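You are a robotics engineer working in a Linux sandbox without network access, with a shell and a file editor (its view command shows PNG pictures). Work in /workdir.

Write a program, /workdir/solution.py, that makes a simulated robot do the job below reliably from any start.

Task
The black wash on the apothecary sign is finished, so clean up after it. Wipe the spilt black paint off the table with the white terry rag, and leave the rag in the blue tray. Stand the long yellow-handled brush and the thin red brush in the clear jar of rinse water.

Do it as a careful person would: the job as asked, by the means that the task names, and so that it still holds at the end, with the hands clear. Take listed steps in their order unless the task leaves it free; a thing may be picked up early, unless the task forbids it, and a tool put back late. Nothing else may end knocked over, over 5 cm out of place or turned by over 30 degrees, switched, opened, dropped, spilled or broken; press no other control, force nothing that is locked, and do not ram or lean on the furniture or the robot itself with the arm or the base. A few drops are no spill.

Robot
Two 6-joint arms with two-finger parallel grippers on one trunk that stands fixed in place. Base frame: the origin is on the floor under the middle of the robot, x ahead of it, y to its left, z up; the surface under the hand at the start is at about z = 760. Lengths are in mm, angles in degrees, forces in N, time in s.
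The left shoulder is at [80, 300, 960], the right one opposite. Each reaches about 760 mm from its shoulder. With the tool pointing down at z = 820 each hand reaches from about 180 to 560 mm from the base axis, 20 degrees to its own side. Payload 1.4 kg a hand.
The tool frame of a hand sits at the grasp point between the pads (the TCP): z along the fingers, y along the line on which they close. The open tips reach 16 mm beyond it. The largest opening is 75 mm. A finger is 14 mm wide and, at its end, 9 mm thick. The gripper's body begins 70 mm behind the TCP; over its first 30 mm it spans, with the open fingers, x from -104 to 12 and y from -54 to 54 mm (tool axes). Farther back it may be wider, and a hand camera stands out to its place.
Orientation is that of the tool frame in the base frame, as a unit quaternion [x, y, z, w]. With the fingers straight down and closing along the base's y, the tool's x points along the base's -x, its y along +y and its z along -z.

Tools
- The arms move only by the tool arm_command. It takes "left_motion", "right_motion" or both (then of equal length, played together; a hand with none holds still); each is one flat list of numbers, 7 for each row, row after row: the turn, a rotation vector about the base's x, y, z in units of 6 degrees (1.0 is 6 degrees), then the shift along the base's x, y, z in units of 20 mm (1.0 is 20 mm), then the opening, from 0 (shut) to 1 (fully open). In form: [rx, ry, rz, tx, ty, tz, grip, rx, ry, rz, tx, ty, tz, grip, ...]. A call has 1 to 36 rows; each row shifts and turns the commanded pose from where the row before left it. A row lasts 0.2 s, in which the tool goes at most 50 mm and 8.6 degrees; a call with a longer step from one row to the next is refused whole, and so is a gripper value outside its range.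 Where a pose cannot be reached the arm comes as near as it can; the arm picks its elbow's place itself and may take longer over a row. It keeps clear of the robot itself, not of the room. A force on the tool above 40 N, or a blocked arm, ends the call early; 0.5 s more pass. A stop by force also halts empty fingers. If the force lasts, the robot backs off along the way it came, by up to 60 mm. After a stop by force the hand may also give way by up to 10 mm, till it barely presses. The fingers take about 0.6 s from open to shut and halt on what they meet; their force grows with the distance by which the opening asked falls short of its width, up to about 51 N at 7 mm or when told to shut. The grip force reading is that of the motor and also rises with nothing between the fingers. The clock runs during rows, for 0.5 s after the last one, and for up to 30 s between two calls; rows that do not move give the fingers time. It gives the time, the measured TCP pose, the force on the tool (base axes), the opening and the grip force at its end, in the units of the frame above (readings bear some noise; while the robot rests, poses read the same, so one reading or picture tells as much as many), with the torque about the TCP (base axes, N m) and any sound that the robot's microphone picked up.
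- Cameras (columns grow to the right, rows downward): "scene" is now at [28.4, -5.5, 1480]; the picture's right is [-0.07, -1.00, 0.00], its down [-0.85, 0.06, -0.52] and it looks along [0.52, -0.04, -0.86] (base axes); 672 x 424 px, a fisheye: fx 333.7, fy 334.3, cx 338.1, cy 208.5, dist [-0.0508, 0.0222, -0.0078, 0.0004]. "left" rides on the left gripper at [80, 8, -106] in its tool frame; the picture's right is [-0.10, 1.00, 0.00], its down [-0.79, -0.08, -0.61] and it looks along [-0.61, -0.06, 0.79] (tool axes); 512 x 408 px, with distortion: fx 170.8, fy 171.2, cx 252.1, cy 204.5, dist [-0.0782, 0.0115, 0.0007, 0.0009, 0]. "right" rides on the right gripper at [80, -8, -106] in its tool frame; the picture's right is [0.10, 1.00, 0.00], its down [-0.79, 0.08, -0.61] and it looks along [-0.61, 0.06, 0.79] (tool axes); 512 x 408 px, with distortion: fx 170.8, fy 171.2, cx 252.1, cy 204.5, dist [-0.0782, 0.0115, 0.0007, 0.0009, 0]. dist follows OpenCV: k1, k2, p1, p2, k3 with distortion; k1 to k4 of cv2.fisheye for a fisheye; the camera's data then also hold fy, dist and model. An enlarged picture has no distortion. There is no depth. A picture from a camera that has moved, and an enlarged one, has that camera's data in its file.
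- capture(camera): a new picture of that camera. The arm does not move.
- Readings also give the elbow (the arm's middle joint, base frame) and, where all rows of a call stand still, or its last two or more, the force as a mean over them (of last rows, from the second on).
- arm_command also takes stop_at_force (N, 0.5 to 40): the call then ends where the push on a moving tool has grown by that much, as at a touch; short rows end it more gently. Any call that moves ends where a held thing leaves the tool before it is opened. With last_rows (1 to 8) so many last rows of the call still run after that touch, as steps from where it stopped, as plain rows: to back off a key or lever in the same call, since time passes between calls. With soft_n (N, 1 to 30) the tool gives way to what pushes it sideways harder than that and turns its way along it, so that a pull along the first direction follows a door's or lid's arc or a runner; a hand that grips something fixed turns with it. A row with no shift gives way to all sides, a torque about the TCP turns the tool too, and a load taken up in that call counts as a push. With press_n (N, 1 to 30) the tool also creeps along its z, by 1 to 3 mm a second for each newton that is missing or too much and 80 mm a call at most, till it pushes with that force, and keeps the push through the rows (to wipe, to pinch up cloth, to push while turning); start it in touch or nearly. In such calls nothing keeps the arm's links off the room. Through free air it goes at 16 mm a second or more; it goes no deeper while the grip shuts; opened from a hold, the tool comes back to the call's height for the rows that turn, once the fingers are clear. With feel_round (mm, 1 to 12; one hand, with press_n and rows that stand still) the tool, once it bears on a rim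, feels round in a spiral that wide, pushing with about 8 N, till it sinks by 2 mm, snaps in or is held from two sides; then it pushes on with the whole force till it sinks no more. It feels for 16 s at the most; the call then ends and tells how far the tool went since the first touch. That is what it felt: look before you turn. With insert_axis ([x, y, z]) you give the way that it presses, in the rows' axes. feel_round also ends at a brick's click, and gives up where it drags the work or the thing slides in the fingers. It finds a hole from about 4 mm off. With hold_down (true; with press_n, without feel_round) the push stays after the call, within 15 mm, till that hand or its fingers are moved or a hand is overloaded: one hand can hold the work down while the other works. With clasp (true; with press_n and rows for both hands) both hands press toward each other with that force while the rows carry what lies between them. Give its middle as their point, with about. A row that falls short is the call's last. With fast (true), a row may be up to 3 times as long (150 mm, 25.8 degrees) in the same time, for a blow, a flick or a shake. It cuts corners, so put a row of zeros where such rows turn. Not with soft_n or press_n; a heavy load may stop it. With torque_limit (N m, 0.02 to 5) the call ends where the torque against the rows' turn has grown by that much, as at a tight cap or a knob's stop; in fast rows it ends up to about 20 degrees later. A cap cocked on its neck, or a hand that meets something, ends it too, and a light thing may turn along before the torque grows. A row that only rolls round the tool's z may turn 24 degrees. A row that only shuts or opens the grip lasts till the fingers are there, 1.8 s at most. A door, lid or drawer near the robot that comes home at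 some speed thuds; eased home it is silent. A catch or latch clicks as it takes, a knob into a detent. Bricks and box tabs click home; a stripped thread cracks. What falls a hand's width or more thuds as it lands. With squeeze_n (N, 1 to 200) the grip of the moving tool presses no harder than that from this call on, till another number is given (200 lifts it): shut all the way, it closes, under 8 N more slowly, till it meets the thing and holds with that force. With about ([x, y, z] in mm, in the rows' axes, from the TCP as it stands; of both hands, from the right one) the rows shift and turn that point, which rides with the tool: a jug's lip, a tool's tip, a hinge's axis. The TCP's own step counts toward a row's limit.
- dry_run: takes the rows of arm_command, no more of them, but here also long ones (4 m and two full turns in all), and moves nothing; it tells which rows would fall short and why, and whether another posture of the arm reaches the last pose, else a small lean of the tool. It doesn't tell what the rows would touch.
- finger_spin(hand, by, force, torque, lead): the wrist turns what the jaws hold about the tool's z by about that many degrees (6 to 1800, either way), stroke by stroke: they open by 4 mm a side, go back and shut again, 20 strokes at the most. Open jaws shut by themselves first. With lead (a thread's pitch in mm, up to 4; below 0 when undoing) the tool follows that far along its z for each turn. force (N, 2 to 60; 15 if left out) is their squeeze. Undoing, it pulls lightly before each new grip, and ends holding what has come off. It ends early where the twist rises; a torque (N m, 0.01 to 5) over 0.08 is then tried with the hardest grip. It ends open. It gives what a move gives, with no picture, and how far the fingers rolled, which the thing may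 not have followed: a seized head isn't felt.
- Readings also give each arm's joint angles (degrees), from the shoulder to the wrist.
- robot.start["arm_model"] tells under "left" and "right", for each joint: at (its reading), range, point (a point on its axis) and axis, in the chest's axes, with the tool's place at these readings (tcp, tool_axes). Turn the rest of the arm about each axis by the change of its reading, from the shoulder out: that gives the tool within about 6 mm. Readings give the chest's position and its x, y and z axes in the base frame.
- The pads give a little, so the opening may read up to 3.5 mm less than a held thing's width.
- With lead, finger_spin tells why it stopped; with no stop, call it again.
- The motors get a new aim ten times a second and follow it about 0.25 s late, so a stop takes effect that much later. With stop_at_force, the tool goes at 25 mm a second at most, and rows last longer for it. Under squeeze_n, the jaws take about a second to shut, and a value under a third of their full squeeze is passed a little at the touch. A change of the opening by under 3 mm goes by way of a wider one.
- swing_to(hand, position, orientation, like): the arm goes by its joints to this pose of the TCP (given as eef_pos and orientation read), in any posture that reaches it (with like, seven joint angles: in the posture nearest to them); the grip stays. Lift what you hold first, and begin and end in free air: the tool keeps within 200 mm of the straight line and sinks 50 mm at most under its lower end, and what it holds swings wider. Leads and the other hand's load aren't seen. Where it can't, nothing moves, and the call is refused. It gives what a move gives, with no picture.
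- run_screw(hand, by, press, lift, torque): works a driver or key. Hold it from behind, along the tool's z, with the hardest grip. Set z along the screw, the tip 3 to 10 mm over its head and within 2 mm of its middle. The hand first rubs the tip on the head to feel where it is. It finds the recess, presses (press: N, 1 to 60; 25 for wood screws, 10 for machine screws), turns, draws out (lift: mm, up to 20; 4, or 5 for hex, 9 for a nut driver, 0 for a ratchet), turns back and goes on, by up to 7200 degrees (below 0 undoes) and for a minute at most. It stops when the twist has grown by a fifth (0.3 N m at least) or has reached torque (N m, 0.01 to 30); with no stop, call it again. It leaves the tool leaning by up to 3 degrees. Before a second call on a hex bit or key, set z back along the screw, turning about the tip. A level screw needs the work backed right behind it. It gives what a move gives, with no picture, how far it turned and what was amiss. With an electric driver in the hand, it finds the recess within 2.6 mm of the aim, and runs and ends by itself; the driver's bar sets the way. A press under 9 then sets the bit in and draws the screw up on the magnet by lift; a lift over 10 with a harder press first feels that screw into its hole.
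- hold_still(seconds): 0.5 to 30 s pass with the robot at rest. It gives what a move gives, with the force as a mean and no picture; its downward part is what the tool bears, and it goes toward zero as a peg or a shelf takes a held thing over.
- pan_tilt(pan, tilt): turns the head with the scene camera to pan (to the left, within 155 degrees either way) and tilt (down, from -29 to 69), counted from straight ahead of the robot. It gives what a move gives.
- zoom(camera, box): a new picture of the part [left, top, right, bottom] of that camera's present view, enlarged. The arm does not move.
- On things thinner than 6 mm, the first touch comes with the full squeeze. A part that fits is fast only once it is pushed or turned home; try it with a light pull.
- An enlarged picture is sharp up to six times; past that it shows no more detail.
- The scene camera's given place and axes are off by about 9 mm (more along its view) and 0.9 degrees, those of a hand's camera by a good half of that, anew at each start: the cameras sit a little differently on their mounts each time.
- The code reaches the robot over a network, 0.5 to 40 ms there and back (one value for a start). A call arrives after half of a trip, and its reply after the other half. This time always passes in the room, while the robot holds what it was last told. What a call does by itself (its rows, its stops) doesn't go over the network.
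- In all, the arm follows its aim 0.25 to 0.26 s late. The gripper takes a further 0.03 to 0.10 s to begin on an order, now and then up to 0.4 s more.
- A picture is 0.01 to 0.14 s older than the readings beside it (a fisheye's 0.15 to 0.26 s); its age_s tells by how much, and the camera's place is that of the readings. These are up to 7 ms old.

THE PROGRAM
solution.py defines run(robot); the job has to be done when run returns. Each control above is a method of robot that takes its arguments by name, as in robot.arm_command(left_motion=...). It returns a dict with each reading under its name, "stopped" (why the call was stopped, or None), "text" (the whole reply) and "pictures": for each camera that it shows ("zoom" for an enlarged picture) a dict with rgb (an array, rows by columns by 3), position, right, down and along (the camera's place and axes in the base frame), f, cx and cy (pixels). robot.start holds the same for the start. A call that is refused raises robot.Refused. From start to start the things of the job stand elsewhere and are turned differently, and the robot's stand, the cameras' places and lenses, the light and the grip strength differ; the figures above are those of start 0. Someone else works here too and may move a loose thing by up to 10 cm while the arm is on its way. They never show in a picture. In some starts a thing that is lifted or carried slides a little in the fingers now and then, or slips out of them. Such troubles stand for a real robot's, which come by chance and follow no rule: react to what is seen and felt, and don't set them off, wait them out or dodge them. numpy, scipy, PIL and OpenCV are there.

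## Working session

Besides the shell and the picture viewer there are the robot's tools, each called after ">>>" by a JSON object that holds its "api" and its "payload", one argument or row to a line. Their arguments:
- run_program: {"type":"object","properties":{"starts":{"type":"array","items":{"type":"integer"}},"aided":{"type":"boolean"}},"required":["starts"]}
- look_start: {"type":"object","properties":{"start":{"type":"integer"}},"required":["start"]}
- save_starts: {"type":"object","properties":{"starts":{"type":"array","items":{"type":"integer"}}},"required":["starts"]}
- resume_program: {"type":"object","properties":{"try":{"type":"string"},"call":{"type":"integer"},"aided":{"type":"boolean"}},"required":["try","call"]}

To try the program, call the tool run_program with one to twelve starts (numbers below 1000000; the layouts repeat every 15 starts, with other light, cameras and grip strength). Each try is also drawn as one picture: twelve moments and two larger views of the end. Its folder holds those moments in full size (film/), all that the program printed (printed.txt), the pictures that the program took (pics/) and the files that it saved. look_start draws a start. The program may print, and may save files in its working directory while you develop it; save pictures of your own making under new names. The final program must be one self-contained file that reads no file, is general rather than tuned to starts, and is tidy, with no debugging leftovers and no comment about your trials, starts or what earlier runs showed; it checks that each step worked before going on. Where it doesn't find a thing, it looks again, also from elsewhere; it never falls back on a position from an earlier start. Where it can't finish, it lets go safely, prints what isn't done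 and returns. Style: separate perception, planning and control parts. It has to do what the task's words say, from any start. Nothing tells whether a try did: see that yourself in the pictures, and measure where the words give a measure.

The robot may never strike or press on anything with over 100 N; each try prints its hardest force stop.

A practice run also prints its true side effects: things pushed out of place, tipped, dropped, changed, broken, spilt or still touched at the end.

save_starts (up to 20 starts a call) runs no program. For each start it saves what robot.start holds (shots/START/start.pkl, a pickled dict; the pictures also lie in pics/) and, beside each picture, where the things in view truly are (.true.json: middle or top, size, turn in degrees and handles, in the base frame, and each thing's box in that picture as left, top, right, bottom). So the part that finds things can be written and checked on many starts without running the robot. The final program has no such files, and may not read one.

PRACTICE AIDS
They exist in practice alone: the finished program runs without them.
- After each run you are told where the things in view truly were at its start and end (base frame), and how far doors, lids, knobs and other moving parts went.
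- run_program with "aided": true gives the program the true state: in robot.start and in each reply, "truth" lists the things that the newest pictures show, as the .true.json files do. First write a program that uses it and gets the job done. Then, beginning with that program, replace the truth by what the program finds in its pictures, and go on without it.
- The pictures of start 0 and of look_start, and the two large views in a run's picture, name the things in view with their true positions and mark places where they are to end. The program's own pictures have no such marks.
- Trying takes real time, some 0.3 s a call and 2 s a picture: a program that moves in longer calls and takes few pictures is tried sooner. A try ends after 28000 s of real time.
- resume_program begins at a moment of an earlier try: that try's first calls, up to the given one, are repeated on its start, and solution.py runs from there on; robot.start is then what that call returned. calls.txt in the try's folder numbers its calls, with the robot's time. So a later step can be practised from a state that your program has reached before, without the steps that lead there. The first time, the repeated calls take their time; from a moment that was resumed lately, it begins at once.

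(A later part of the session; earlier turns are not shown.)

```bash
cd /workdir && cat parts/p2b_finders.py parts/p2c_checks.py
```

```text
# ======================================================================================
# Perception: finding the things of the job
# ======================================================================================

Tray = namedtuple("Tray", "middle axis")
Patch = namedtuple("Patch", "middle axis points")
# tip is the end of the bristles, and pointing the way from the handle toward it.
Stick = namedtuple("Stick", "tip pointing scale match")
# room is the distance to the nearest clutter, and inland that to the table's edge.
Ground = namedtuple("Ground", "chart room inland")

JAR_NECK = 118.0
JAR_RIBS = [((68, 82, 96), 5), ((14, 27, 40, 54), 9)]


def yellow_paint(chart):
    return ramp(chart.red, 0.04, 0.14) * ramp(-chart.blue, 0.1, 0.3) * ramp(chart.red, 0.5, 0.36)


def red_paint(chart):
    return ramp(chart.red + 0.8 * np.minimum(chart.blue, 0), 0.12, 0.4)


def red_paint_or_bristles(chart):
    return ramp(chart.red, 0.08, 0.35) * ramp(chart.red + 0.8 * np.minimum(chart.blue, 0), -0.05, 0.05)


@dataclass(eq=False)
class Brush:
    name: str
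    length: float
    lying_height: float
    bands: list  # the coloured stretches: from and to in mm from the tip, and their widths there
    handle: callable  # how much a colour is that of the handle
    marks: callable  # how much it is that of any band
    holds: tuple  # distances from the tip at which to hold it, the best first
    tilts: tuple  # how far the fingers may tip toward the bristles
    side_tilt: float  # how far they may tip across the brush
    drops: tuple  # heights over the jar's floor at which to let go
    release: float  # the opening that lets it go there

    def __str__(self):
        return self.name


YELLOW_BRUSH = Brush("yellow brush", 330.0, 7.0, [(78, 161, 13, 12), (186, 300, 11.5, 7)], yellow_paint, yellow_paint,
                     (175, 160, 195, 215, 135), (-36, -24, -12, 0, 12, 24, 36), 16.0, (0, 12), 34.0)
RED_BRUSH = Brush("red brush", 180.0, 3.0, [(1, 15, 6, 6), (49, 180, 6, 6)], red_paint, red_paint_or_bristles,
                  (145, 130, 100), (-30, -20, -10, 0, 10, 20, 30), 10.0, (5, 20), 22.0)
BRUSHES = (YELLOW_BRUSH, RED_BRUSH)


def brush_points(brush, stick):
    """Points along the brush, from its tip to the end of its handle."""
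    return stick.tip - np.arange(0, brush.length + 1, 15.0)[:, None] * stick.pointing


def in_tool_frame(stick, pose):
    return stick._replace(tip=(stick.tip - pose.p) @ pose.R, pointing=stick.pointing @ pose.R)


def in_base_frame(held, pose):
    return held._replace(tip=pose.p + pose.R @ held.tip, pointing=pose.R @ held.pointing)


def as_patch(chart, mask):
    points = chart.points[mask]
    middle = points.mean(0)
    return Patch(middle, np.linalg.svd(points - middle, full_matrices=False)[2][0], points)


def table_top(chart):
    """The part of the chart that the table covers, with all that lies on it."""
    parts = chart.patches(chart.morph(chart.bare(), cv2.MORPH_OPEN, 6) > 0, 2000)
    top = np.zeros(chart.seen.shape, np.uint8)
    if parts:
        cv2.fillConvexPoly(top, cv2.convexHull(cv2.findNonZero(max(parts, key=np.sum).astype(np.uint8))), 1)
    return top > 0


def behind_jar(chart, jar, border):
    """The part of a level chart that is seen through the jar."""
    mask = np.zeros(chart.seen.shape, bool)
    if jar is not None:
        eye = chart.pictures[0].eye
        for height in np.linspace(0, JAR_HEIGHT, 8):
            spread = (eye[2] - chart.corner[2]) / (eye[2] - TABLE_Z - height)
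            middle = eye + (jar + height * UP - eye) * spread
            mask |= np.linalg.norm(chart.points - middle, axis=-1) < JAR_RADIUS * spread + border
    return mask


def map_ground(pictures, middle, half, jar, flat):
    """Where the table is, and where it is cluttered; flat are points on things known to be low."""
    chart = Chart(pictures, on_table(middle), half, 3.0)
    clutter = ~chart.bare() & ~behind_jar(chart, jar, 3) & ~chart.near(flat, 15)
    clutter = chart.morph(chart.morph(clutter, cv2.MORPH_OPEN, 9), cv2.MORPH_CLOSE, 9) > 0
    return Ground(chart, *(ndimage.distance_transform_edt(mask) * chart.step for mask in (~clutter, table_top(chart))))


def find_tray(pictures, middle, half):
    """The blue patch with the tray's outline."""
    chart = Chart(pictures, on_table(middle, TRAY_HEIGHT / 2), half, 1.5)
    blue = chart.seen & (chart.smooth(chart.warmth, 1.0) < -0.16) & (chart.red < -0.06) & (chart.blue > 0)
    best, least = None, 30.0
    for mask in chart.patches(chart.morph(blue, cv2.MORPH_CLOSE, 4) > 0, 3000):
        corners = chart.place(cv2.boxPoints(cv2.minAreaRect(np.argwhere(mask).astype(np.float32))))
        sides = sorted((corners[1] - corners[0], corners[2] - corners[1]), key=np.linalg.norm, reverse=True)
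        misfit = np.abs(np.linalg.norm(sides, axis=1) - 2 * TRAY_HALF - 5).sum()
        if misfit < least:
            best, least = Tray(on_table(corners.mean(0)), unit(sides[0])), misfit
    return best


def jar_guesses(pictures, middle, half):
    """Places, the likeliest first, where the table bears a disc with the murky tint of the rinse water."""
    chart = Chart(pictures, on_table(middle, 20), half, 3.0)
    warmth, shade = chart.smooth(chart.warmth, 3), chart.smooth(chart.shade, 3)
    murky = ramp(warmth, 0.03, 0.07) * ramp(warmth, 0.25, 0.17) * ramp(-shade, 0.2, 0.35) * ramp(-shade, 0.9, 0.7)
    kernel = disc(48 / chart.step).astype(np.float32)
    share = cv2.filter2D((murky * table_top(chart) * chart.seen).astype(np.float32), -1, kernel / kernel.sum())
    share = chart.smooth(share, 6)
    guesses = []
    while len(guesses) < 3 and share.max() > 0.3:
        guesses.append(on_table(chart.points[share == share.max()][0]))
        share[np.linalg.norm(chart.points[..., :2] - guesses[-1][:2], axis=-1) < 90] = 0
    return guesses


def fit_jar(picture, guess, reach=24):
    """The middle of the jar's foot, from its rim and ribs in a close picture; None if they aren't there."""
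    colour = picture.relative_colour()
    pixels_per_mm = picture.focal[0] / picture.depth(guess + 0.5 * JAR_HEIGHT * UP)
    tint = 3 * (colour[..., 1] - colour[..., 2]) + 0.6 * colour[..., 0]
    ridges = np.clip(blur(tint, 0.9 * pixels_per_mm) - blur(tint, 2.6 * pixels_per_mm), -0.05, 0.05) * picture.seen
    places = guess + (np.moveaxis(np.indices((2 * reach + 1, 2 * reach + 1)), 0, -1) - reach) @ np.eye(3)[:2]

    def strength(heights, radius):
        rings = np.concatenate([radius * heading(np.arange(0, 360, 6.0)) + h * UP for h in heights])
        uv = picture.project(places.reshape(-1, 1, 3) + rings).astype(np.float32)
        seen = cv2.remap(picture.seen, uv, None, cv2.INTER_NEAREST).mean(1)
        return (cv2.remap(ridges, uv, None, cv2.INTER_LINEAR).mean(1) / np.maximum(seen, 0.4)).reshape(places.shape[:2])

    # The camera's own error shifts the lower ribs a little against the rim.
    ribs = [ndimage.maximum_filter(strength(heights, JAR_RADIUS), play) for heights, play in JAR_RIBS]
    score = (2 * strength([JAR_HEIGHT - 1], JAR_RIM_RADIUS) + strength([JAR_NECK], JAR_RIM_RADIUS) + sum(ribs)) / 5
    return places[score == score.max()][0] if score.max() > 0.012 else None


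def find_spill(pictures, middle, half, jar):
    """The even, dark grey patch with a sharp edge that has the bare table round it."""
    chart = Chart(pictures, on_table(middle), half, 1.5)
    shade, red, blue = (chart.smooth(c, 1.5) for c in (chart.shade, chart.red, chart.blue))
    grey = (shade < -0.42) & (shade > -0.85) & (np.abs(red) < 0.05) & (np.abs(blue + 0.03) < 0.055)
    grey &= chart.seen & table_top(chart) & ~behind_jar(chart, jar, -4)
    best, most = None, 0.0
    for mask in chart.patches(chart.morph(grey, cv2.MORPH_OPEN, 4) > 0, 300):
        away = ndimage.distance_transform_edt(~mask) * chart.step
        round_it = (away > 4) & (away < 10) & chart.seen
        light = np.mean(shade[round_it] > np.median(shade[mask]) + 0.33) if round_it.any() else 0
        score = light * np.mean(chart.bare()[round_it]) * min(mask.sum() * chart.step ** 2, 2500) if light > 0.45 else 0
        if score > most:
            best, most = as_patch(chart, mask), score
    return best


def white_cloth(chart, jar):
    """Where the chart is as light and warm as the rag, and where it is as red as the rag's stain."""
    shade, red, blue = (chart.smooth(c, 1.5) for c in (chart.shade, chart.red, chart.blue))
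    warmth = red - blue
    white = (shade + 1.5 * warmth > 0.13) | ((warmth > 0.045) & (shade > -0.35) & ~behind_jar(chart, jar, 4))
    white &= (np.abs(warmth - 0.06) < 0.1) & (red > -0.02) & chart.seen
    return white, chart.morph(chart.seen & (red > 0.12) & (blue > -0.02), cv2.MORPH_OPEN, 6) > 0


def find_rag(pictures, middle, half, jar, left_at=None, first_ground=None):
    """The white patch with the crimson stain.

    Where the stain is folded away, a plain patch will do that lies near where the hand left the rag, on
    ground that was free at first.
    """
    chart = Chart(pictures, on_table(middle, 10), half, 1.5)
    white, stain = white_cloth(chart, jar)
    crimson = stain & (chart.smooth(chart.red, 1.5) > 0.4) & (chart.smooth(chart.blue, 1.5) > 0.02)
    solid = ndimage.binary_fill_holes(chart.morph(white | stain, cv2.MORPH_CLOSE, 2) > 0)
    best, least = None, 220.0
    for core in chart.patches(ndimage.distance_transform_edt(solid) * chart.step > 17, 100):
        mask = solid & (ndimage.distance_transform_edt(~core) * chart.step < 24)
        if not 2000 < mask.sum() * chart.step ** 2 < 26000 or np.mean(white[mask]) < 0.5:
            continue
        patch, doubt = as_patch(chart, mask), np.inf
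        if np.sum(mask & crimson) * chart.step ** 2 > 60:
            doubt = -np.sum(mask & crimson)
        elif left_at is not None and np.mean(first_ground.chart.read(first_ground.room, patch.points) > 0) > 0.4:
            doubt = np.linalg.norm(patch.middle[:2] - left_at[:2])
        if doubt < least:
            best, least = patch._replace(middle=on_table(patch.middle)), doubt
    return best


def beyond_walls(tray, points):
    """How far the points lie outside the tray's walls, seen from above; below zero inside."""
    axes = np.array([tray.axis, np.cross(UP, tray.axis)])
    return (np.abs((points - tray.middle) @ axes.T) - TRAY_HALF).max(-1)


def find_rag_at_tray(pictures, tray, jar):
    """The patch that hides the tray's blue, with any white cloth that hangs out from it."""
    chart = Chart(pictures, tray.middle + 20 * UP, 230, 1.5)
    beyond = beyond_walls(tray, chart.points)
    covered = chart.seen & (beyond < -4) & (chart.smooth(chart.warmth, 1.5) > -0.08) & ~behind_jar(chart, jar, 4)
    cloth = chart.morph(covered | np.any(white_cloth(chart, jar), axis=0), cv2.MORPH_CLOSE, 3)
    for mask in chart.patches(chart.morph(cloth, cv2.MORPH_OPEN, 8) > 0, 2000):
        if np.sum(mask & covered) * chart.step ** 2 > 1200:
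            patch = as_patch(chart, mask)
            return patch._replace(middle=on_table(patch.middle))
    return None


def strongest_lines(chart, weight, length, count):
    """The middles and directions of the straight stretches that gather most of the weight."""
    points, weights = chart.points[weight > 0.2], weight[weight > 0.2]
    lines = []
    while len(lines) < count and len(points) > 20:
        flat, best = (points - chart.corner) @ chart.axes.T, (0,)
        for angle in np.arange(0, 180, 2.0):
            cells = (flat @ turn(UP, angle)[:2, :2] / 3).astype(int)
            low = cells.min(0)
            votes = np.zeros(cells.max(0) - low + 1, np.float32)
            np.add.at(votes, tuple((cells - low).T), weights)
            votes = cv2.boxFilter(votes, -1, (3, int(length / 3)), normalize=False, borderType=cv2.BORDER_CONSTANT)
            if votes.max() > best[0]:
                best = (votes.max(), angle, (np.unravel_index(np.argmax(votes), votes.shape) + low + 0.5) * 3)
        middle = chart.corner + (turn(UP, best[1])[:2, :2] @ best[2]) @ chart.axes
        way = heading(best[1])[:2] @ chart.axes
        for _ in range(3):
            inside = segment_distance(points, middle - 0.6 * length * way, middle + 0.6 * length * way) < 9
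            middle = np.average(points[inside], axis=0, weights=weights[inside])
            way = np.linalg.svd((points[inside] - middle) * np.sqrt(weights[inside, None]), full_matrices=False)[2][0]
        lines.append((middle, way))
        points, weights = points[~inside], weights[~inside]
    return lines


def match_bands(chart, brush, middle, way, scales, pointing):
    """Slide the brush's bands along a line to where they fit best; both ways round unless the pointing is known."""
    strip = Chart(chart.pictures, middle, (1.2 * brush.length, 15), 1.0, (way, np.cross(np.cross(*chart.axes), way)))
    marks = brush.marks(strip)
    width = np.maximum(marks[:, 7:24].sum(1) - 17 * np.minimum(marks[:, :4].mean(1), marks[:, -4:].mean(1)), 0)
    seen = strip.seen[:, 11:20].all(1)
    width = np.minimum(width, 1.3 * max(band[2] for band in brush.bands))[seen]
    along = dot(strip.points[:, 15] - middle, way)[seen]
    best = Stick(middle, way, 1.0, 0.0)
    for sign, scale in product((1, -1) if pointing is None else [np.sign(dot(way, pointing))], scales):
        tips = np.arange(0, 1.05 * scale * brush.length)
        from_tip = (tips[:, None] - sign * along) / scale
        expected = sum(ramp(from_tip, a - 1.5, a + 1.5) * ramp(from_tip, b + 1.5, b - 1.5)
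                       * np.interp(from_tip, (a, b), (wide, narrow)) for a, b, wide, narrow in brush.bands)
        near = (from_tip > -40) & (from_tip < brush.length + 50)
        match = expected @ width / np.sqrt((expected ** 2).sum(1) * (near @ width ** 2) + 1e-6)
        match *= ramp((expected > 1).sum(1), 15, 45) * ramp(expected @ width / ((expected ** 2).sum(1) + 1e-6), 0.1, 0.3)
        match -= 0.02 * abs(scale - 1)
        if match.max() > best.match:
            best = Stick(middle + sign * tips[np.argmax(match)] * way, sign * way, scale, match.max())
    return best


def find_stick(chart, brush, allowed=True, scales=(1.0,), least=0.85, pointing=None):
    """The brush as it appears on the chart."""
    paint = brush.handle(chart) * chart.seen
    thin = (paint - chart.morph(paint, cv2.MORPH_OPEN, 10)) * allowed
    length = brush.bands[-1][1] - max(brush.bands[0][0], 49)
    sticks = [match_bands(chart, brush, *line, scales, pointing) for line in strongest_lines(chart, thin, length, 3)]
    best = max(sticks, key=lambda stick: stick.match, default=None)
    return best if best is not None and best.match > least else None


def find_lying_brush(pictures, middle, half, brush):
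    chart = Chart(pictures, on_table(middle, brush.lying_height), half, 1.5)
    return find_stick(chart, brush, table_top(chart), (0.96, 0.98, 1.0, 1.02, 1.04))


# ======================================================================================
# Perception: checking on things whose place is roughly known
# ======================================================================================

def outline(table, name):
    """Points whose hull covers a thing that the table is known to bear."""
    ring = heading(np.arange(0, 360, 30.0))
    if name == "jar":
        return table.jar + np.concatenate([JAR_RADIUS * ring, JAR_RIM_RADIUS * ring + JAR_HEIGHT * UP])
    if name == "tray":
        along, across = TRAY_HALF[:, None] * [table.tray.axis, np.cross(UP, table.tray.axis)]
        return table.tray.middle + [a * along + b * across + h * UP for a, b, h in product((-1, 1), (-1, 1), (0, 25))]
    if name == "rag":
        return table.rag.points
    return brush_points(name, table.lying[name])


def has_moved(before, after, points):
    """Whether two pictures from one place differ where the points lie; False where the robot hides them."""
    region = np.zeros(before.seen.shape, np.uint8)
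    cv2.fillConvexPoly(region, cv2.convexHull(before.project(points).astype(np.int32)), 1)
    region = (cv2.dilate(region, disc(3)) & cv2.erode(before.seen & after.seen, disc(3))) > 0
    logs = [np.log(picture.rgb.astype(np.float32) + 12) for picture in (before, after)]
    old, new = (np.clip(blur(log, 0.8) - blur(log, 2.5), -0.1, 0.1)[region] for log in logs)
    return np.sum((old - new) ** 2) > 0.5 * (np.sum(old ** 2) + np.sum(new ** 2)) + 2e-4 * old.size + 0.1


def find_handle(picture, brush, expected, place):
    """A point on the lying brush's handle near the place, and its direction, in a hand camera's picture."""
    chart = Chart([picture], place, 130, 1.0)
    paint = brush.handle(chart) * chart.seen * chart.near(brush_points(brush, expected)[2:], 42)
    thin = paint - chart.morph(paint, cv2.MORPH_OPEN, 11)
    for middle, way in strongest_lines(chart, thin, 130, 2):
        way = way * np.sign(dot(way, expected.pointing))
        line = middle + np.arange(-130, 130)[:, None] * way
        if dot(way, expected.pointing) > 0.94 and np.sum(chart.read(thin, line) > 0.4) > 35:
            return middle + dot(place - middle, way) * way, way
    return None


def find_carried_brush(picture, brush, held, pose):
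    """The brush in the tool frame as the picture shows it, given how it was thought to be held."""
    expected = in_base_frame(held, pose)
    across = unit(np.cross(expected.pointing, expected.tip - picture.eye))
    middle = expected.tip - 0.45 * brush.length * expected.pointing
    chart = Chart([picture], middle, (0.5 * brush.length + 60, 130), 1.0, (expected.pointing, across))
    seen = find_stick(chart, brush, scales=np.arange(0.6, 1.41, 0.025), least=0.8, pointing=expected.pointing)
    if seen is None:
        return None
    from_tip = np.array([[0.3], [0.7]]) * brush.length
    rays = unit(seen.tip - seen.scale * from_tip * seen.pointing - picture.eye)
    hold = dot(held.tip, held.pointing)

    def varied(change):
        pointing = Rotation.from_rotvec(np.radians(change[:3])).apply(held.pointing)
        tip = held.tip - hold * held.pointing + change[3:6] + (hold + change[6]) * pointing
        return Stick(tip, pointing, 1.0, seen.match)

    # One view leaves the depth open: a brush most likely pivots about the closing line or slides lengthwise.
    def misfit(change):
        stick = in_base_frame(varied(change), pose)
        off_ray = np.cross(stick.tip - from_tip * stick.pointing - picture.eye, rays)
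        return np.r_[off_ray.ravel() / 2.0, change / [3, 9, 3, 9, 9, 9, 12]]

    fit = least_squares(misfit, np.zeros(7))
    return varied(fit.x) if fit.cost < 25 else None


def find_standing_brush(picture, brush, jar):
    """The brush with its tip on the jar's floor and its shaft on the rim, if it is seen so."""
    colour = namedtuple("Colour", "shade red blue")(*np.moveaxis(picture.relative_colour(), -1, 0))
    pixels_per_mm = picture.focal[0] / max(picture.depth(jar), 100.0)
    marks = blur(brush.handle(colour), 1.5 * pixels_per_mm)
    in_front = blur(sum(other.handle(colour) for other in BRUSHES if other is not brush), pixels_per_mm) > 0.5
    visible = (picture.seen & (~in_front | (marks > 0.3))).astype(np.uint8)
    x, y, bearing = combinations(np.arange(-48, 49, 6), np.arange(-48, 49, 6), np.arange(0, 360, 4))
    inside = np.hypot(x, y) < 50
    feet = jar + np.c_[x, y, np.full(len(x), JAR_FLOOR)][inside]
    pointing = unit(feet - jar - JAR_HEIGHT * UP - (JAR_RIM_RADIUS - 6) * heading(bearing[inside]))
    from_tip = np.arange(40, brush.length + 45, 4.0)
    expected = sum(((from_tip > a) & (from_tip < b)) for a, b, _, _ in brush.bands).astype(float)
    uv = picture.project(feet[:, None] - from_tip[:, None] * pointing[:, None]).astype(np.float32)
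    seen = cv2.remap(visible, uv, None, cv2.INTER_NEAREST)
    found = cv2.remap(marks, uv, None, cv2.INTER_LINEAR) * seen
    match = found @ expected / np.sqrt((seen @ expected + 1e-6) * np.sum(found ** 2, 1) + 1e-6)
    match *= ramp(found @ expected / expected.sum(), 0.05, 0.4) ** 0.25
    i = np.argmax(match)
    return Stick(feet[i], pointing[i], 1.0, match[i]) if match[i] > 0.75 else None


def find_residue(picture, spill):
    """The parts on and round the spill that aren't seen to be clean table; None if there are none."""
    chart = Chart([picture], spill.middle, 130, 1.0)
    shade = chart.smooth(chart.shade, 1.5)
    darkness = chart.smooth(chart.morph(shade, cv2.MORPH_CLOSE, 36), 6) - shade
    grey = (np.abs(chart.smooth(chart.warmth, 1.5)) < 0.1) & chart.seen
    smears = (darkness > 0.06) & grey & chart.near(spill.points, 14)
    stains = chart.patches(smears | (~chart.bare() & chart.near(spill.points, 2)), 25)
    return as_patch(chart, np.any(stains, axis=0)) if stains else None


def is_in_tray(rag, tray):
    return rag is not None and tray is not None and np.mean(beyond_walls(tray, rag.points) < 6) > 0.88
```

```bash
cd /workdir && cat parts/p3_planning.py
```

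```text
# ======================================================================================
# Planning: hand poses and routes that keep clear of what is on the table
# ======================================================================================

CLUTTER_HEIGHT = 45.0
BRUSH_OPENING, RAG_OPENING, RAG_RELEASE = 34.0, 66.0, 48.0
RAG_LOAD = np.array([[0.0, 0.0, 45.0, 55.0]])
ENTRY_HEIGHT = JAR_HEIGHT + 50.0
# What laying a brush down and taking it anew costs over the poses that it needs, and a cost not worth trying.
RELAY_COST, HOPELESS = 1.5, 25.0

# The hand goes to hover first, and from there in a straight line to pose.
Move = namedtuple("Move", "hand hover pose cost")
NO_MOVE = Move(None, None, None, np.inf)
# Ways for a brush to lie on the table, and the cost of getting it from there into the jar.
Places = namedtuple("Places", "tips pointing cost")


def parked(hand):
    return np.array([85.0 * SIDE[hand], 10.0, 100.0, 62.0, 0.0, 0.0])


def shortfall(value, least, wanted):
    """A cost that is 0 from the wanted value up, 1 at the least one, and endless below."""
    return np.where(value < least, np.inf, ramp(value, wanted, least) ** 2)


def cheapest(hand, hover, pose, cost):
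    i = np.argmin(cost)
    return Move(hand, Pose(hover.p[i], hover.R[i]), Pose(pose.p[i], pose.R[i]), cost[i])


def brush_load(brush, held):
    """Balls along a brush that is given in the tool frame."""
    centres = brush_points(brush, held)
    return np.c_[centres, np.full(len(centres), 8.0)]


class Table:
    """What is known of the table and the things on it, and how far balls in space are from them."""

    def __init__(self):
        self.eye = self.ground = self.spill = None
        self.mishaps = []  # hands and their joint angles where something went wrong, to be tried otherwise
        self.forget()

    def forget(self):
        """Drop what is known of the things that can move."""
        self.jar = self.tray = self.rag = None
        self.lying, self.standing = {}, {}

    def knows(self, thing):
        if isinstance(thing, Brush):
            return thing in self.lying or thing in self.standing
        return getattr(self, thing) is not None

    def jar_gap(self, centres, radii):
        if self.jar is None:
            return np.full(centres.shape[:-1], np.inf)
        beside = np.linalg.norm(centres[..., :2] - self.jar[:2], axis=-1) - JAR_RADIUS
        above = centres[..., 2] - TABLE_Z - JAR_HEIGHT
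        return np.hypot(np.maximum(beside, 0), np.maximum(above, 0)) + np.minimum(np.maximum(beside, above), 0) - radii

    def tray_gap(self, centres, radii):
        if self.tray is None:
            return np.full(centres.shape[:-1], np.inf)
        above = np.maximum(centres[..., 2] - TABLE_Z - TRAY_HEIGHT, 0)
        return np.hypot(beyond_walls(self.tray, centres), above) - radii

    def brush_gap(self, centres, radii):
        gaps = [segment_distance(centres, *brush_points(*item)[[0, -1]]) - 7 for item in self.standing.items()]
        return np.min(gaps + [np.full(centres.shape[:-1], np.inf)], axis=0) - radii

    def clutter_gap(self, centres, radii):
        beside = 0.0 if self.ground is None else self.ground.chart.read(self.ground.room, centres)
        return np.hypot(beside, np.maximum(centres[..., 2] - TABLE_Z - CLUTTER_HEIGHT, 0)) - radii

    def overhang(self, points):
        """How far the points are from lying well over the table."""
        return np.maximum(50 - self.ground.chart.read(self.ground.inland, points), 0)

    def sight_gap(self, centres, radii, points):
        """For each of the points, how far the balls are from hiding it."""
        return np.array([(segment_distance(centres, self.eye, point) - radii).min(-1) for point in points])


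def body_gap(hand, centres, radii):
    """The distance to the robot's own shoulder plate, its mast and the other arm's shoulder."""
    plate = np.linalg.norm(np.maximum(np.abs(centres - [0, 0, 900]) - [145, 405, 25], 0), axis=-1)
    plate = np.where(np.linalg.norm(centres - arm_base(hand), axis=-1) < 130, np.inf, plate)
    mast = segment_distance(centres, 900 * UP, 1500 * UP) - 50
    other = arm_base(hand) * [1, -1, 1]
    shoulder = segment_distance(centres, other, other + 260 * UP) - 70
    return np.minimum(plate, np.minimum(mast, shoulder)) - radii


def free_air(table, hand, centres, radii):
    """The least distance of the balls from anything that they could strike on their way."""
    gaps = [table.jar_gap(centres, radii), table.brush_gap(centres, radii), body_gap(hand, centres, radii),
            centres[..., 2] - TABLE_Z - CLUTTER_HEIGHT - radii]
    return np.min(gaps, axis=0).min(-1)


def pose_cost(table, hand, poses, opening, load=None, touching=False, at_jar=False, sight=()):
    """How awkward each of the poses is; endless where the arm can't take it or would strike something."""
    q = inverse(hand, poses)
    cost = shortfall(joint_margin(q), 0, 16)
    usable = np.isfinite(cost)
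    if not usable.any():
        return cost
    centres, radii = arm_balls(hand, q[usable], opening)
    height = (centres[..., 2] - TABLE_Z - radii)[:, FINGER_BALLS if touching else 0:]
    penalty = shortfall(height.min(1), 8, 35) + shortfall(body_gap(hand, centres, radii).min(1), 5, 40)
    penalty += 2 * shortfall(table.jar_gap(centres, radii).min(1), *((6, 25) if at_jar else (14, 50)))
    penalty += shortfall(table.brush_gap(centres, radii).min(1), 4, 30)
    penalty += shortfall(table.tray_gap(centres, radii).min(1), 0, 14)
    penalty += 1.5 * ramp(table.clutter_gap(centres, radii).min(1), 25, -10) ** 2
    for q_then in (q_then for hand_then, q_then in table.mishaps if hand_then == hand):
        penalty += ramp(np.abs(q[usable] - q_then).max(1), 14, 6)
    if len(sight):
        penalty += 3 * ramp(table.sight_gap(centres, radii, sight).min(0), 35, -10) ** 2
    if load is not None:
        centres, radii = place_balls(Pose(poses.p[usable], poses.R[usable]), load)
        penalty += 0.5 * ramp(table.brush_gap(centres, radii).min(1), 20, -10) ** 2
        if not at_jar:
            penalty += shortfall(table.jar_gap(centres, radii).min(1), -8, 20)
    cost[usable] += penalty
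    return cost


def plan_route(table, hand, start, goal, opening, load):
    """Corners in joint space between which the arm and its load stay clear; None if there are none."""

    def balls_and_gap(q):
        centres, radii = arm_balls(hand, q, opening, load)
        return centres, free_air(table, hand, centres, radii)

    end_balls, end_gaps = balls_and_gap(np.array([start, goal]))

    def judge(routes):
        share = np.linspace(0, 1, 24)[:, None]
        q = (routes[:, :-1, None] * (1 - share) + routes[:, 1:, None] * share).reshape(len(routes), -1, 6)
        centres, gap = balls_and_gap(q)
        wanted = np.full(gap.shape, 40.0)
        for balls, end_gap in zip(end_balls, end_gaps):
            wanted = np.minimum(wanted, end_gap - 2 + 0.25 * np.linalg.norm(centres - balls, axis=-1).max(-1))
        cost = np.linalg.norm(np.diff(centres, axis=1), axis=-1).max(-1).sum(1)
        if load is not None:
            cost += 10 * table.overhang(centres[:, :, -len(load):].mean(2)).mean(1)
        lack = np.maximum(wanted - gap, 0).max(1)
        best = np.argmin(cost + 60 * lack)
        return routes[best], lack[best]

    best, lack = judge(np.array([[start, goal]]))
    random = np.random.default_rng(0)
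    for corners, spread in ((1, 8), (1, 20), (2, 15), (2, 30), (2, 50)):
        if lack < 3:
            break
        share = np.sort(random.uniform(0, 1, (200, corners, 1)), axis=1)
        between = start + share * (goal - start) + random.normal(0, spread, (200, corners, 6))
        routes = np.concatenate([np.tile(start, (200, 1, 1)), np.clip(between, JOINT_LOW + 4, JOINT_HIGH - 4),
                                 np.tile(goal, (200, 1, 1))], axis=1)
        best, lack = min((best, lack), judge(routes), key=lambda judged: judged[1])
    return best if lack < 22 else None


def plan_wait(table, hand, q, opening, load, sight):
    """Joint angles at which the arm keeps its load over the table but hides few of the points."""
    base, raised = combinations(np.arange(-70, 71, 7), (0, 8, 16, 24))
    options = np.tile(q, (len(base), 1))
    options[:, 0], options[:, 1] = base, np.maximum(q[1] - raised, JOINT_LOW[1] + 4)
    centres, radii = arm_balls(hand, options, opening, load)
    cost = 8 * ramp(free_air(table, hand, centres, radii), 35, -30)
    cost += 6 * np.mean(ramp(table.sight_gap(centres, radii, sight), 80, -10) ** 2, axis=0)
    cost += table.overhang(centres[:, -len(load):].mean(1)) / 25 + np.abs(options - q).sum(1) / 300
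    return options[np.argmin(cost)]


def plan_lookouts(table, hand):
    """Joint angles at which the hand's camera looks down on the table from free air."""
    options = np.array([[base, 0.0, 92.0, 80.0, 0.0, 0.0] for base in SIDE[hand] * np.array([20, -35])])
    return options[free_air(table, hand, *arm_balls(hand, options, FULL_OPENING)) > 30]


def hand_down(facing, tilt, side=0.0):
    """Orientations with the fingers down, tipped toward the level direction facing and then about it."""
    z = -UP * np.cos(np.radians(tilt))[..., None] + facing * np.sin(np.radians(tilt))[..., None]
    y = np.cross(UP, facing) + 0 * z
    return turn(facing + 0 * z, side + 0 * tilt) @ np.stack([np.cross(y, z), y, z], -1)


def fingertips_at(points, R):
    return Pose(points - FINGER_TIP * R[..., 2], R)


def backed_off(poses, distance):
    return Pose(poses.p - distance * poses.R[..., 2], poses.R)


def plan_pinch(table, hand):
    """Where to pinch the rag: near its middle, the fingers closing along its length."""
    rag = table.rag
    half_turn, twist, tilt, along, across = combinations(
        (90, 270), np.arange(-45, 46, 7.5), np.arange(-20, 46, 3), (-25, 0, 25), np.arange(-24, 25, 12))
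    R = hand_down(heading(azimuth(rag.axis) + half_turn + twist), tilt)
    offset = along[:, None] * rag.axis + across[:, None] * np.cross(UP, rag.axis)
    poses = fingertips_at(rag.middle + offset + 6 * UP, R)
    hovers = backed_off(poses, 110)
    cost = (twist / 30) ** 2 + (tilt / 60) ** 2 + (along / 14) ** 2 + (across / 22) ** 2
    cost += pose_cost(table, hand, poses, RAG_OPENING, touching=True) + pose_cost(table, hand, hovers, RAG_OPENING) / 2
    return cheapest(hand, hovers, poses, cost)


def plan_wipe(table, hand, stain, crosswise):
    """A Move onto the stain, and the corners of the strokes that cover it, as shifts from there."""
    facing, tilt = combinations(np.arange(-180, 180, 10), np.arange(0, 46, 4))
    R = hand_down(heading(facing), tilt)
    offsets = stain.points - stain.middle
    best, best_strokes = NO_MOVE, None
    for way in heading(np.arange(0, 180, 22.5)):
        across = np.cross(UP, way)
        length = min(np.abs(offsets @ way).max() + 14, 60)
        width = min(np.abs(offsets @ across).max() - 8, 40)
        lanes = np.linspace(-width, width, int(np.ceil(width / 11)) + 1) if width > 4 else [0.0]
        strokes = np.array([sign * length * way + lane * across for lane in lanes for sign in (-1, 1, -1)])
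        places = stain.middle + np.array([strokes[0], strokes[1], strokes[-2], strokes[-1]])
        cost = (tilt / 50) ** 2 + sum(pose_cost(table, hand, fingertips_at(place + 10 * UP + 0 * R[..., 2], R), 10.0,
                                                RAG_LOAD, touching=True) for place in places) / 2
        cost += 2 * np.mean(ramp(table.ground.chart.read(table.ground.room, places), 70, 0) ** 2)
        if crosswise is not None:
            cost += 0.7 * abs(dot(way, crosswise))
        poses = fingertips_at(stain.middle + 10 * UP + 0 * R[..., 2], R)
        hovers = backed_off(shifted(poses, 30 * UP), 80)
        move = cheapest(hand, hovers, poses, cost + pose_cost(table, hand, hovers, 10.0, RAG_LOAD) / 2)
        if move.cost < best.cost:
            best, best_strokes = move, strokes
    return best, best_strokes


def plan_stow(table, hand, middle):
    """Where to set the rag, its middle given in the tool frame, in the tray; its halves fall along the tray."""
    half_turn, twist, tilt = combinations((90, 270), np.arange(-90, 90, 7.5), np.arange(-20, 46, 3))
    R = hand_down(heading(azimuth(table.tray.axis) + half_turn + twist), tilt)
    poses = fingertips_at(table.tray.middle - (R @ (middle - FINGER_TIP * UP)) * [1, 1, 0] + 32 * UP, R)
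    hovers = shifted(poses, 100 * UP)
    cost = 1.5 * np.sin(np.radians(twist)) ** 2 + (tilt / 40) ** 2
    cost += pose_cost(table, hand, poses, RAG_RELEASE, touching=True) + pose_cost(table, hand, hovers, 10.0, RAG_LOAD)
    return cheapest(hand, hovers, poses, cost)


def grasp_poses(tips, pointing, hold, flip, tilt, side):
    """Poses astride lying brushes, so far from their tips, with the fingertips on the table.

    The fingers are tipped toward the bristles by tilt and across the brush by side. The hand's camera is over
    the handle's end where flip is 1, and over the bristles where it is -1.
    """
    R = hand_down(flip * pointing, flip * tilt + 0 * side, side)
    places = tips - hold * pointing + 0 * R[..., 2]
    return fingertips_at(places + (places[:, 2:] - TABLE_Z) / -R[:, 2, 2:] * R[..., 2], R)


def plan_grasps(table, brush, stick):
    """The ways of taking the lying brush, the easiest first."""
    side, moves = np.linspace(-brush.side_tilt, brush.side_tilt, 9), []
    for hand, hold, flip, tilt in product(HANDS, brush.holds, (1, -1), brush.tilts):
        poses = grasp_poses(stick.tip, stick.pointing, hold, flip, tilt, side)
        hovers = backed_off(poses, 55)
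        cost = 1.5 * (side / brush.side_tilt) ** 2 + (tilt / 35) ** 2 + ((hold - brush.holds[0]) / 60) ** 2
        cost += pose_cost(table, hand, poses, BRUSH_OPENING, touching=True)
        moves.append(cheapest(hand, hovers, poses, cost + pose_cost(table, hand, hovers, BRUSH_OPENING) / 2))
    return sorted((move for move in moves if move.cost < HOPELESS), key=lambda move: move.cost)


def plan_stand(table, hand, brush, held, now=None):
    """How to lower a brush, given in the tool frame, through the jar's mouth to its floor."""
    spin, lean, veer, drop = combinations(np.arange(0, 360, 12), (8, 14), (-90, -45, 0, 45, 90, 180), brush.drops)
    way = heading(spin + veer)
    pointing = -UP * np.cos(np.radians(lean))[:, None] - way * np.sin(np.radians(lean))[:, None]

    def frame(first, second):
        second = unit(second - dot(first, second)[..., None] * first)
        return np.stack([first, second, np.cross(first, second)], -1)

    R = frame(pointing, heading(spin)) @ frame(held.pointing, UP).T
    foot = table.jar + (JAR_FLOOR + drop)[:, None] * UP - way * (55 * np.tan(np.radians(lean)))[:, None]
    poses = Pose(foot - R @ held.tip, R)
    hovers = Pose(table.jar + ENTRY_HEIGHT * UP - R @ held.tip, R)
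    sight = [table.jar + (ENTRY_HEIGHT + height) * UP for height in (0, 50, 100)]
    load = brush_load(brush, held)
    cost = (drop / 25) ** 2 + (veer / 180) ** 2 + 0.2 * (lean / 14) ** 2
    # Seen from the side, the hand hides little and any pivoting of the brush shows.
    away = unit((table.jar - table.eye) * [1, 1, 0])
    cost += 1.2 * (heading(spin) @ away) ** 2
    if not table.standing:
        # The first brush is to lean away from the robot, out of the way of the hand that brings the second.
        cost += 0.8 * (1 - way @ away)
    if now is not None:
        cost += np.linalg.norm(rotation_vector(R @ now.R.T), axis=-1) / 30
    cost += pose_cost(table, hand, poses, brush.release, load, at_jar=True)
    cost += pose_cost(table, hand, hovers, 10.0, load, at_jar=True, sight=sight)
    cost += pose_cost(table, hand, plan_withdrawal(poses), brush.release, at_jar=True) / 2
    return cheapest(hand, hovers, poses, cost)


def plan_withdrawal(poses):
    return shifted(backed_off(poses, 65), 20 * UP)


def resting_places(table, brush):
    """Where the brush could lie in plain view on the bare table."""
    x, y, bearing = combinations(np.arange(260, 601, 30), np.arange(-480, 481, 30), np.arange(0, 360, 15))
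    pointing = heading(bearing)
    tips = np.c_[x, y, np.full(len(x), TABLE_Z + brush.lying_height)] + 0.5 * brush.length * pointing
    points = tips[:, None] - np.linspace(0, brush.length, 12)[:, None] * pointing[:, None]
    rooms = [table.ground.chart.read(room, points) for room in (table.ground.room, table.ground.inland)]
    rooms += [table.jar_gap(points + share * (table.eye - points), 0) for share in (0, 0.08, 0.16)]
    rooms += [segment_distance(points, *brush_points(other, stick)[[0, -1]]) - 15
              for other, stick in table.lying.items() if other is not brush]
    if table.rag is not None:
        rooms.append(np.linalg.norm(points - table.rag.middle, axis=-1) - 90)
    cost = shortfall(np.min(rooms, axis=0).min(1), 18, 55)
    tips, pointing, cost = (values[np.isfinite(cost)] for values in (tips, pointing, cost))
    onward = np.full(len(tips), HOPELESS)
    for hand, flip, tilt in product(HANDS, (1, -1), (0, 12)) if table.jar is not None and len(tips) else ():
        poses = grasp_poses(tips, pointing, brush.holds[0], flip, tilt, np.zeros(len(tips)))
        held = in_tool_frame(Stick(tips[0], pointing[0], 1.0, 1.0), Pose(poses.p[0], poses.R[0]))
        grasp = pose_cost(table, hand, poses, BRUSH_OPENING, touching=True)
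        grasp += pose_cost(table, hand, backed_off(poses, 55), BRUSH_OPENING) / 2 + (tilt / 35) ** 2
        onward = np.minimum(onward, grasp + plan_stand(table, hand, brush, held).cost)
    return Places(tips, pointing, cost + onward + RELAY_COST)


def plan_lay(table, hand, brush, held, places):
    """How to lay a brush, given in the tool frame, on the best of the places."""
    if not len(places.tips):
        return NO_MOVE
    flip, tilt = -np.sign(held.pointing[0]), np.degrees(np.arcsin(held.pointing[2]))
    poses = grasp_poses(places.tips, places.pointing, dot(held.tip, held.pointing), flip, tilt, 0 * places.cost)
    hovers = shifted(poses, 70 * UP)
    cost = places.cost + pose_cost(table, hand, poses, BRUSH_OPENING, touching=True)
    return cheapest(hand, hovers, poses, cost + pose_cost(table, hand, hovers, 10.0, brush_load(brush, held)) / 2)


def plan_brush(table, brush, stick):
    """The grasp that gets a lying brush into the jar most easily, and where to lay it down first, if need be."""
    grasps = plan_grasps(table, brush, stick)
    best, relay, least = NO_MOVE, None, HOPELESS
    for grasp in grasps:
        if grasp.cost < least:
            cost = grasp.cost + plan_stand(table, grasp.hand, brush, in_tool_frame(stick, grasp.pose)).cost
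            if cost < least:
                best, least = grasp, cost
    if grasps and grasps[0].cost + RELAY_COST < least:
        places = resting_places(table, brush)
        for grasp in grasps[:12]:
            lay = plan_lay(table, grasp.hand, brush, in_tool_frame(stick, grasp.pose), places)
            if grasp.cost + lay.cost < least:
                best, relay, least = grasp, lay, grasp.cost + lay.cost
    return best, relay
```

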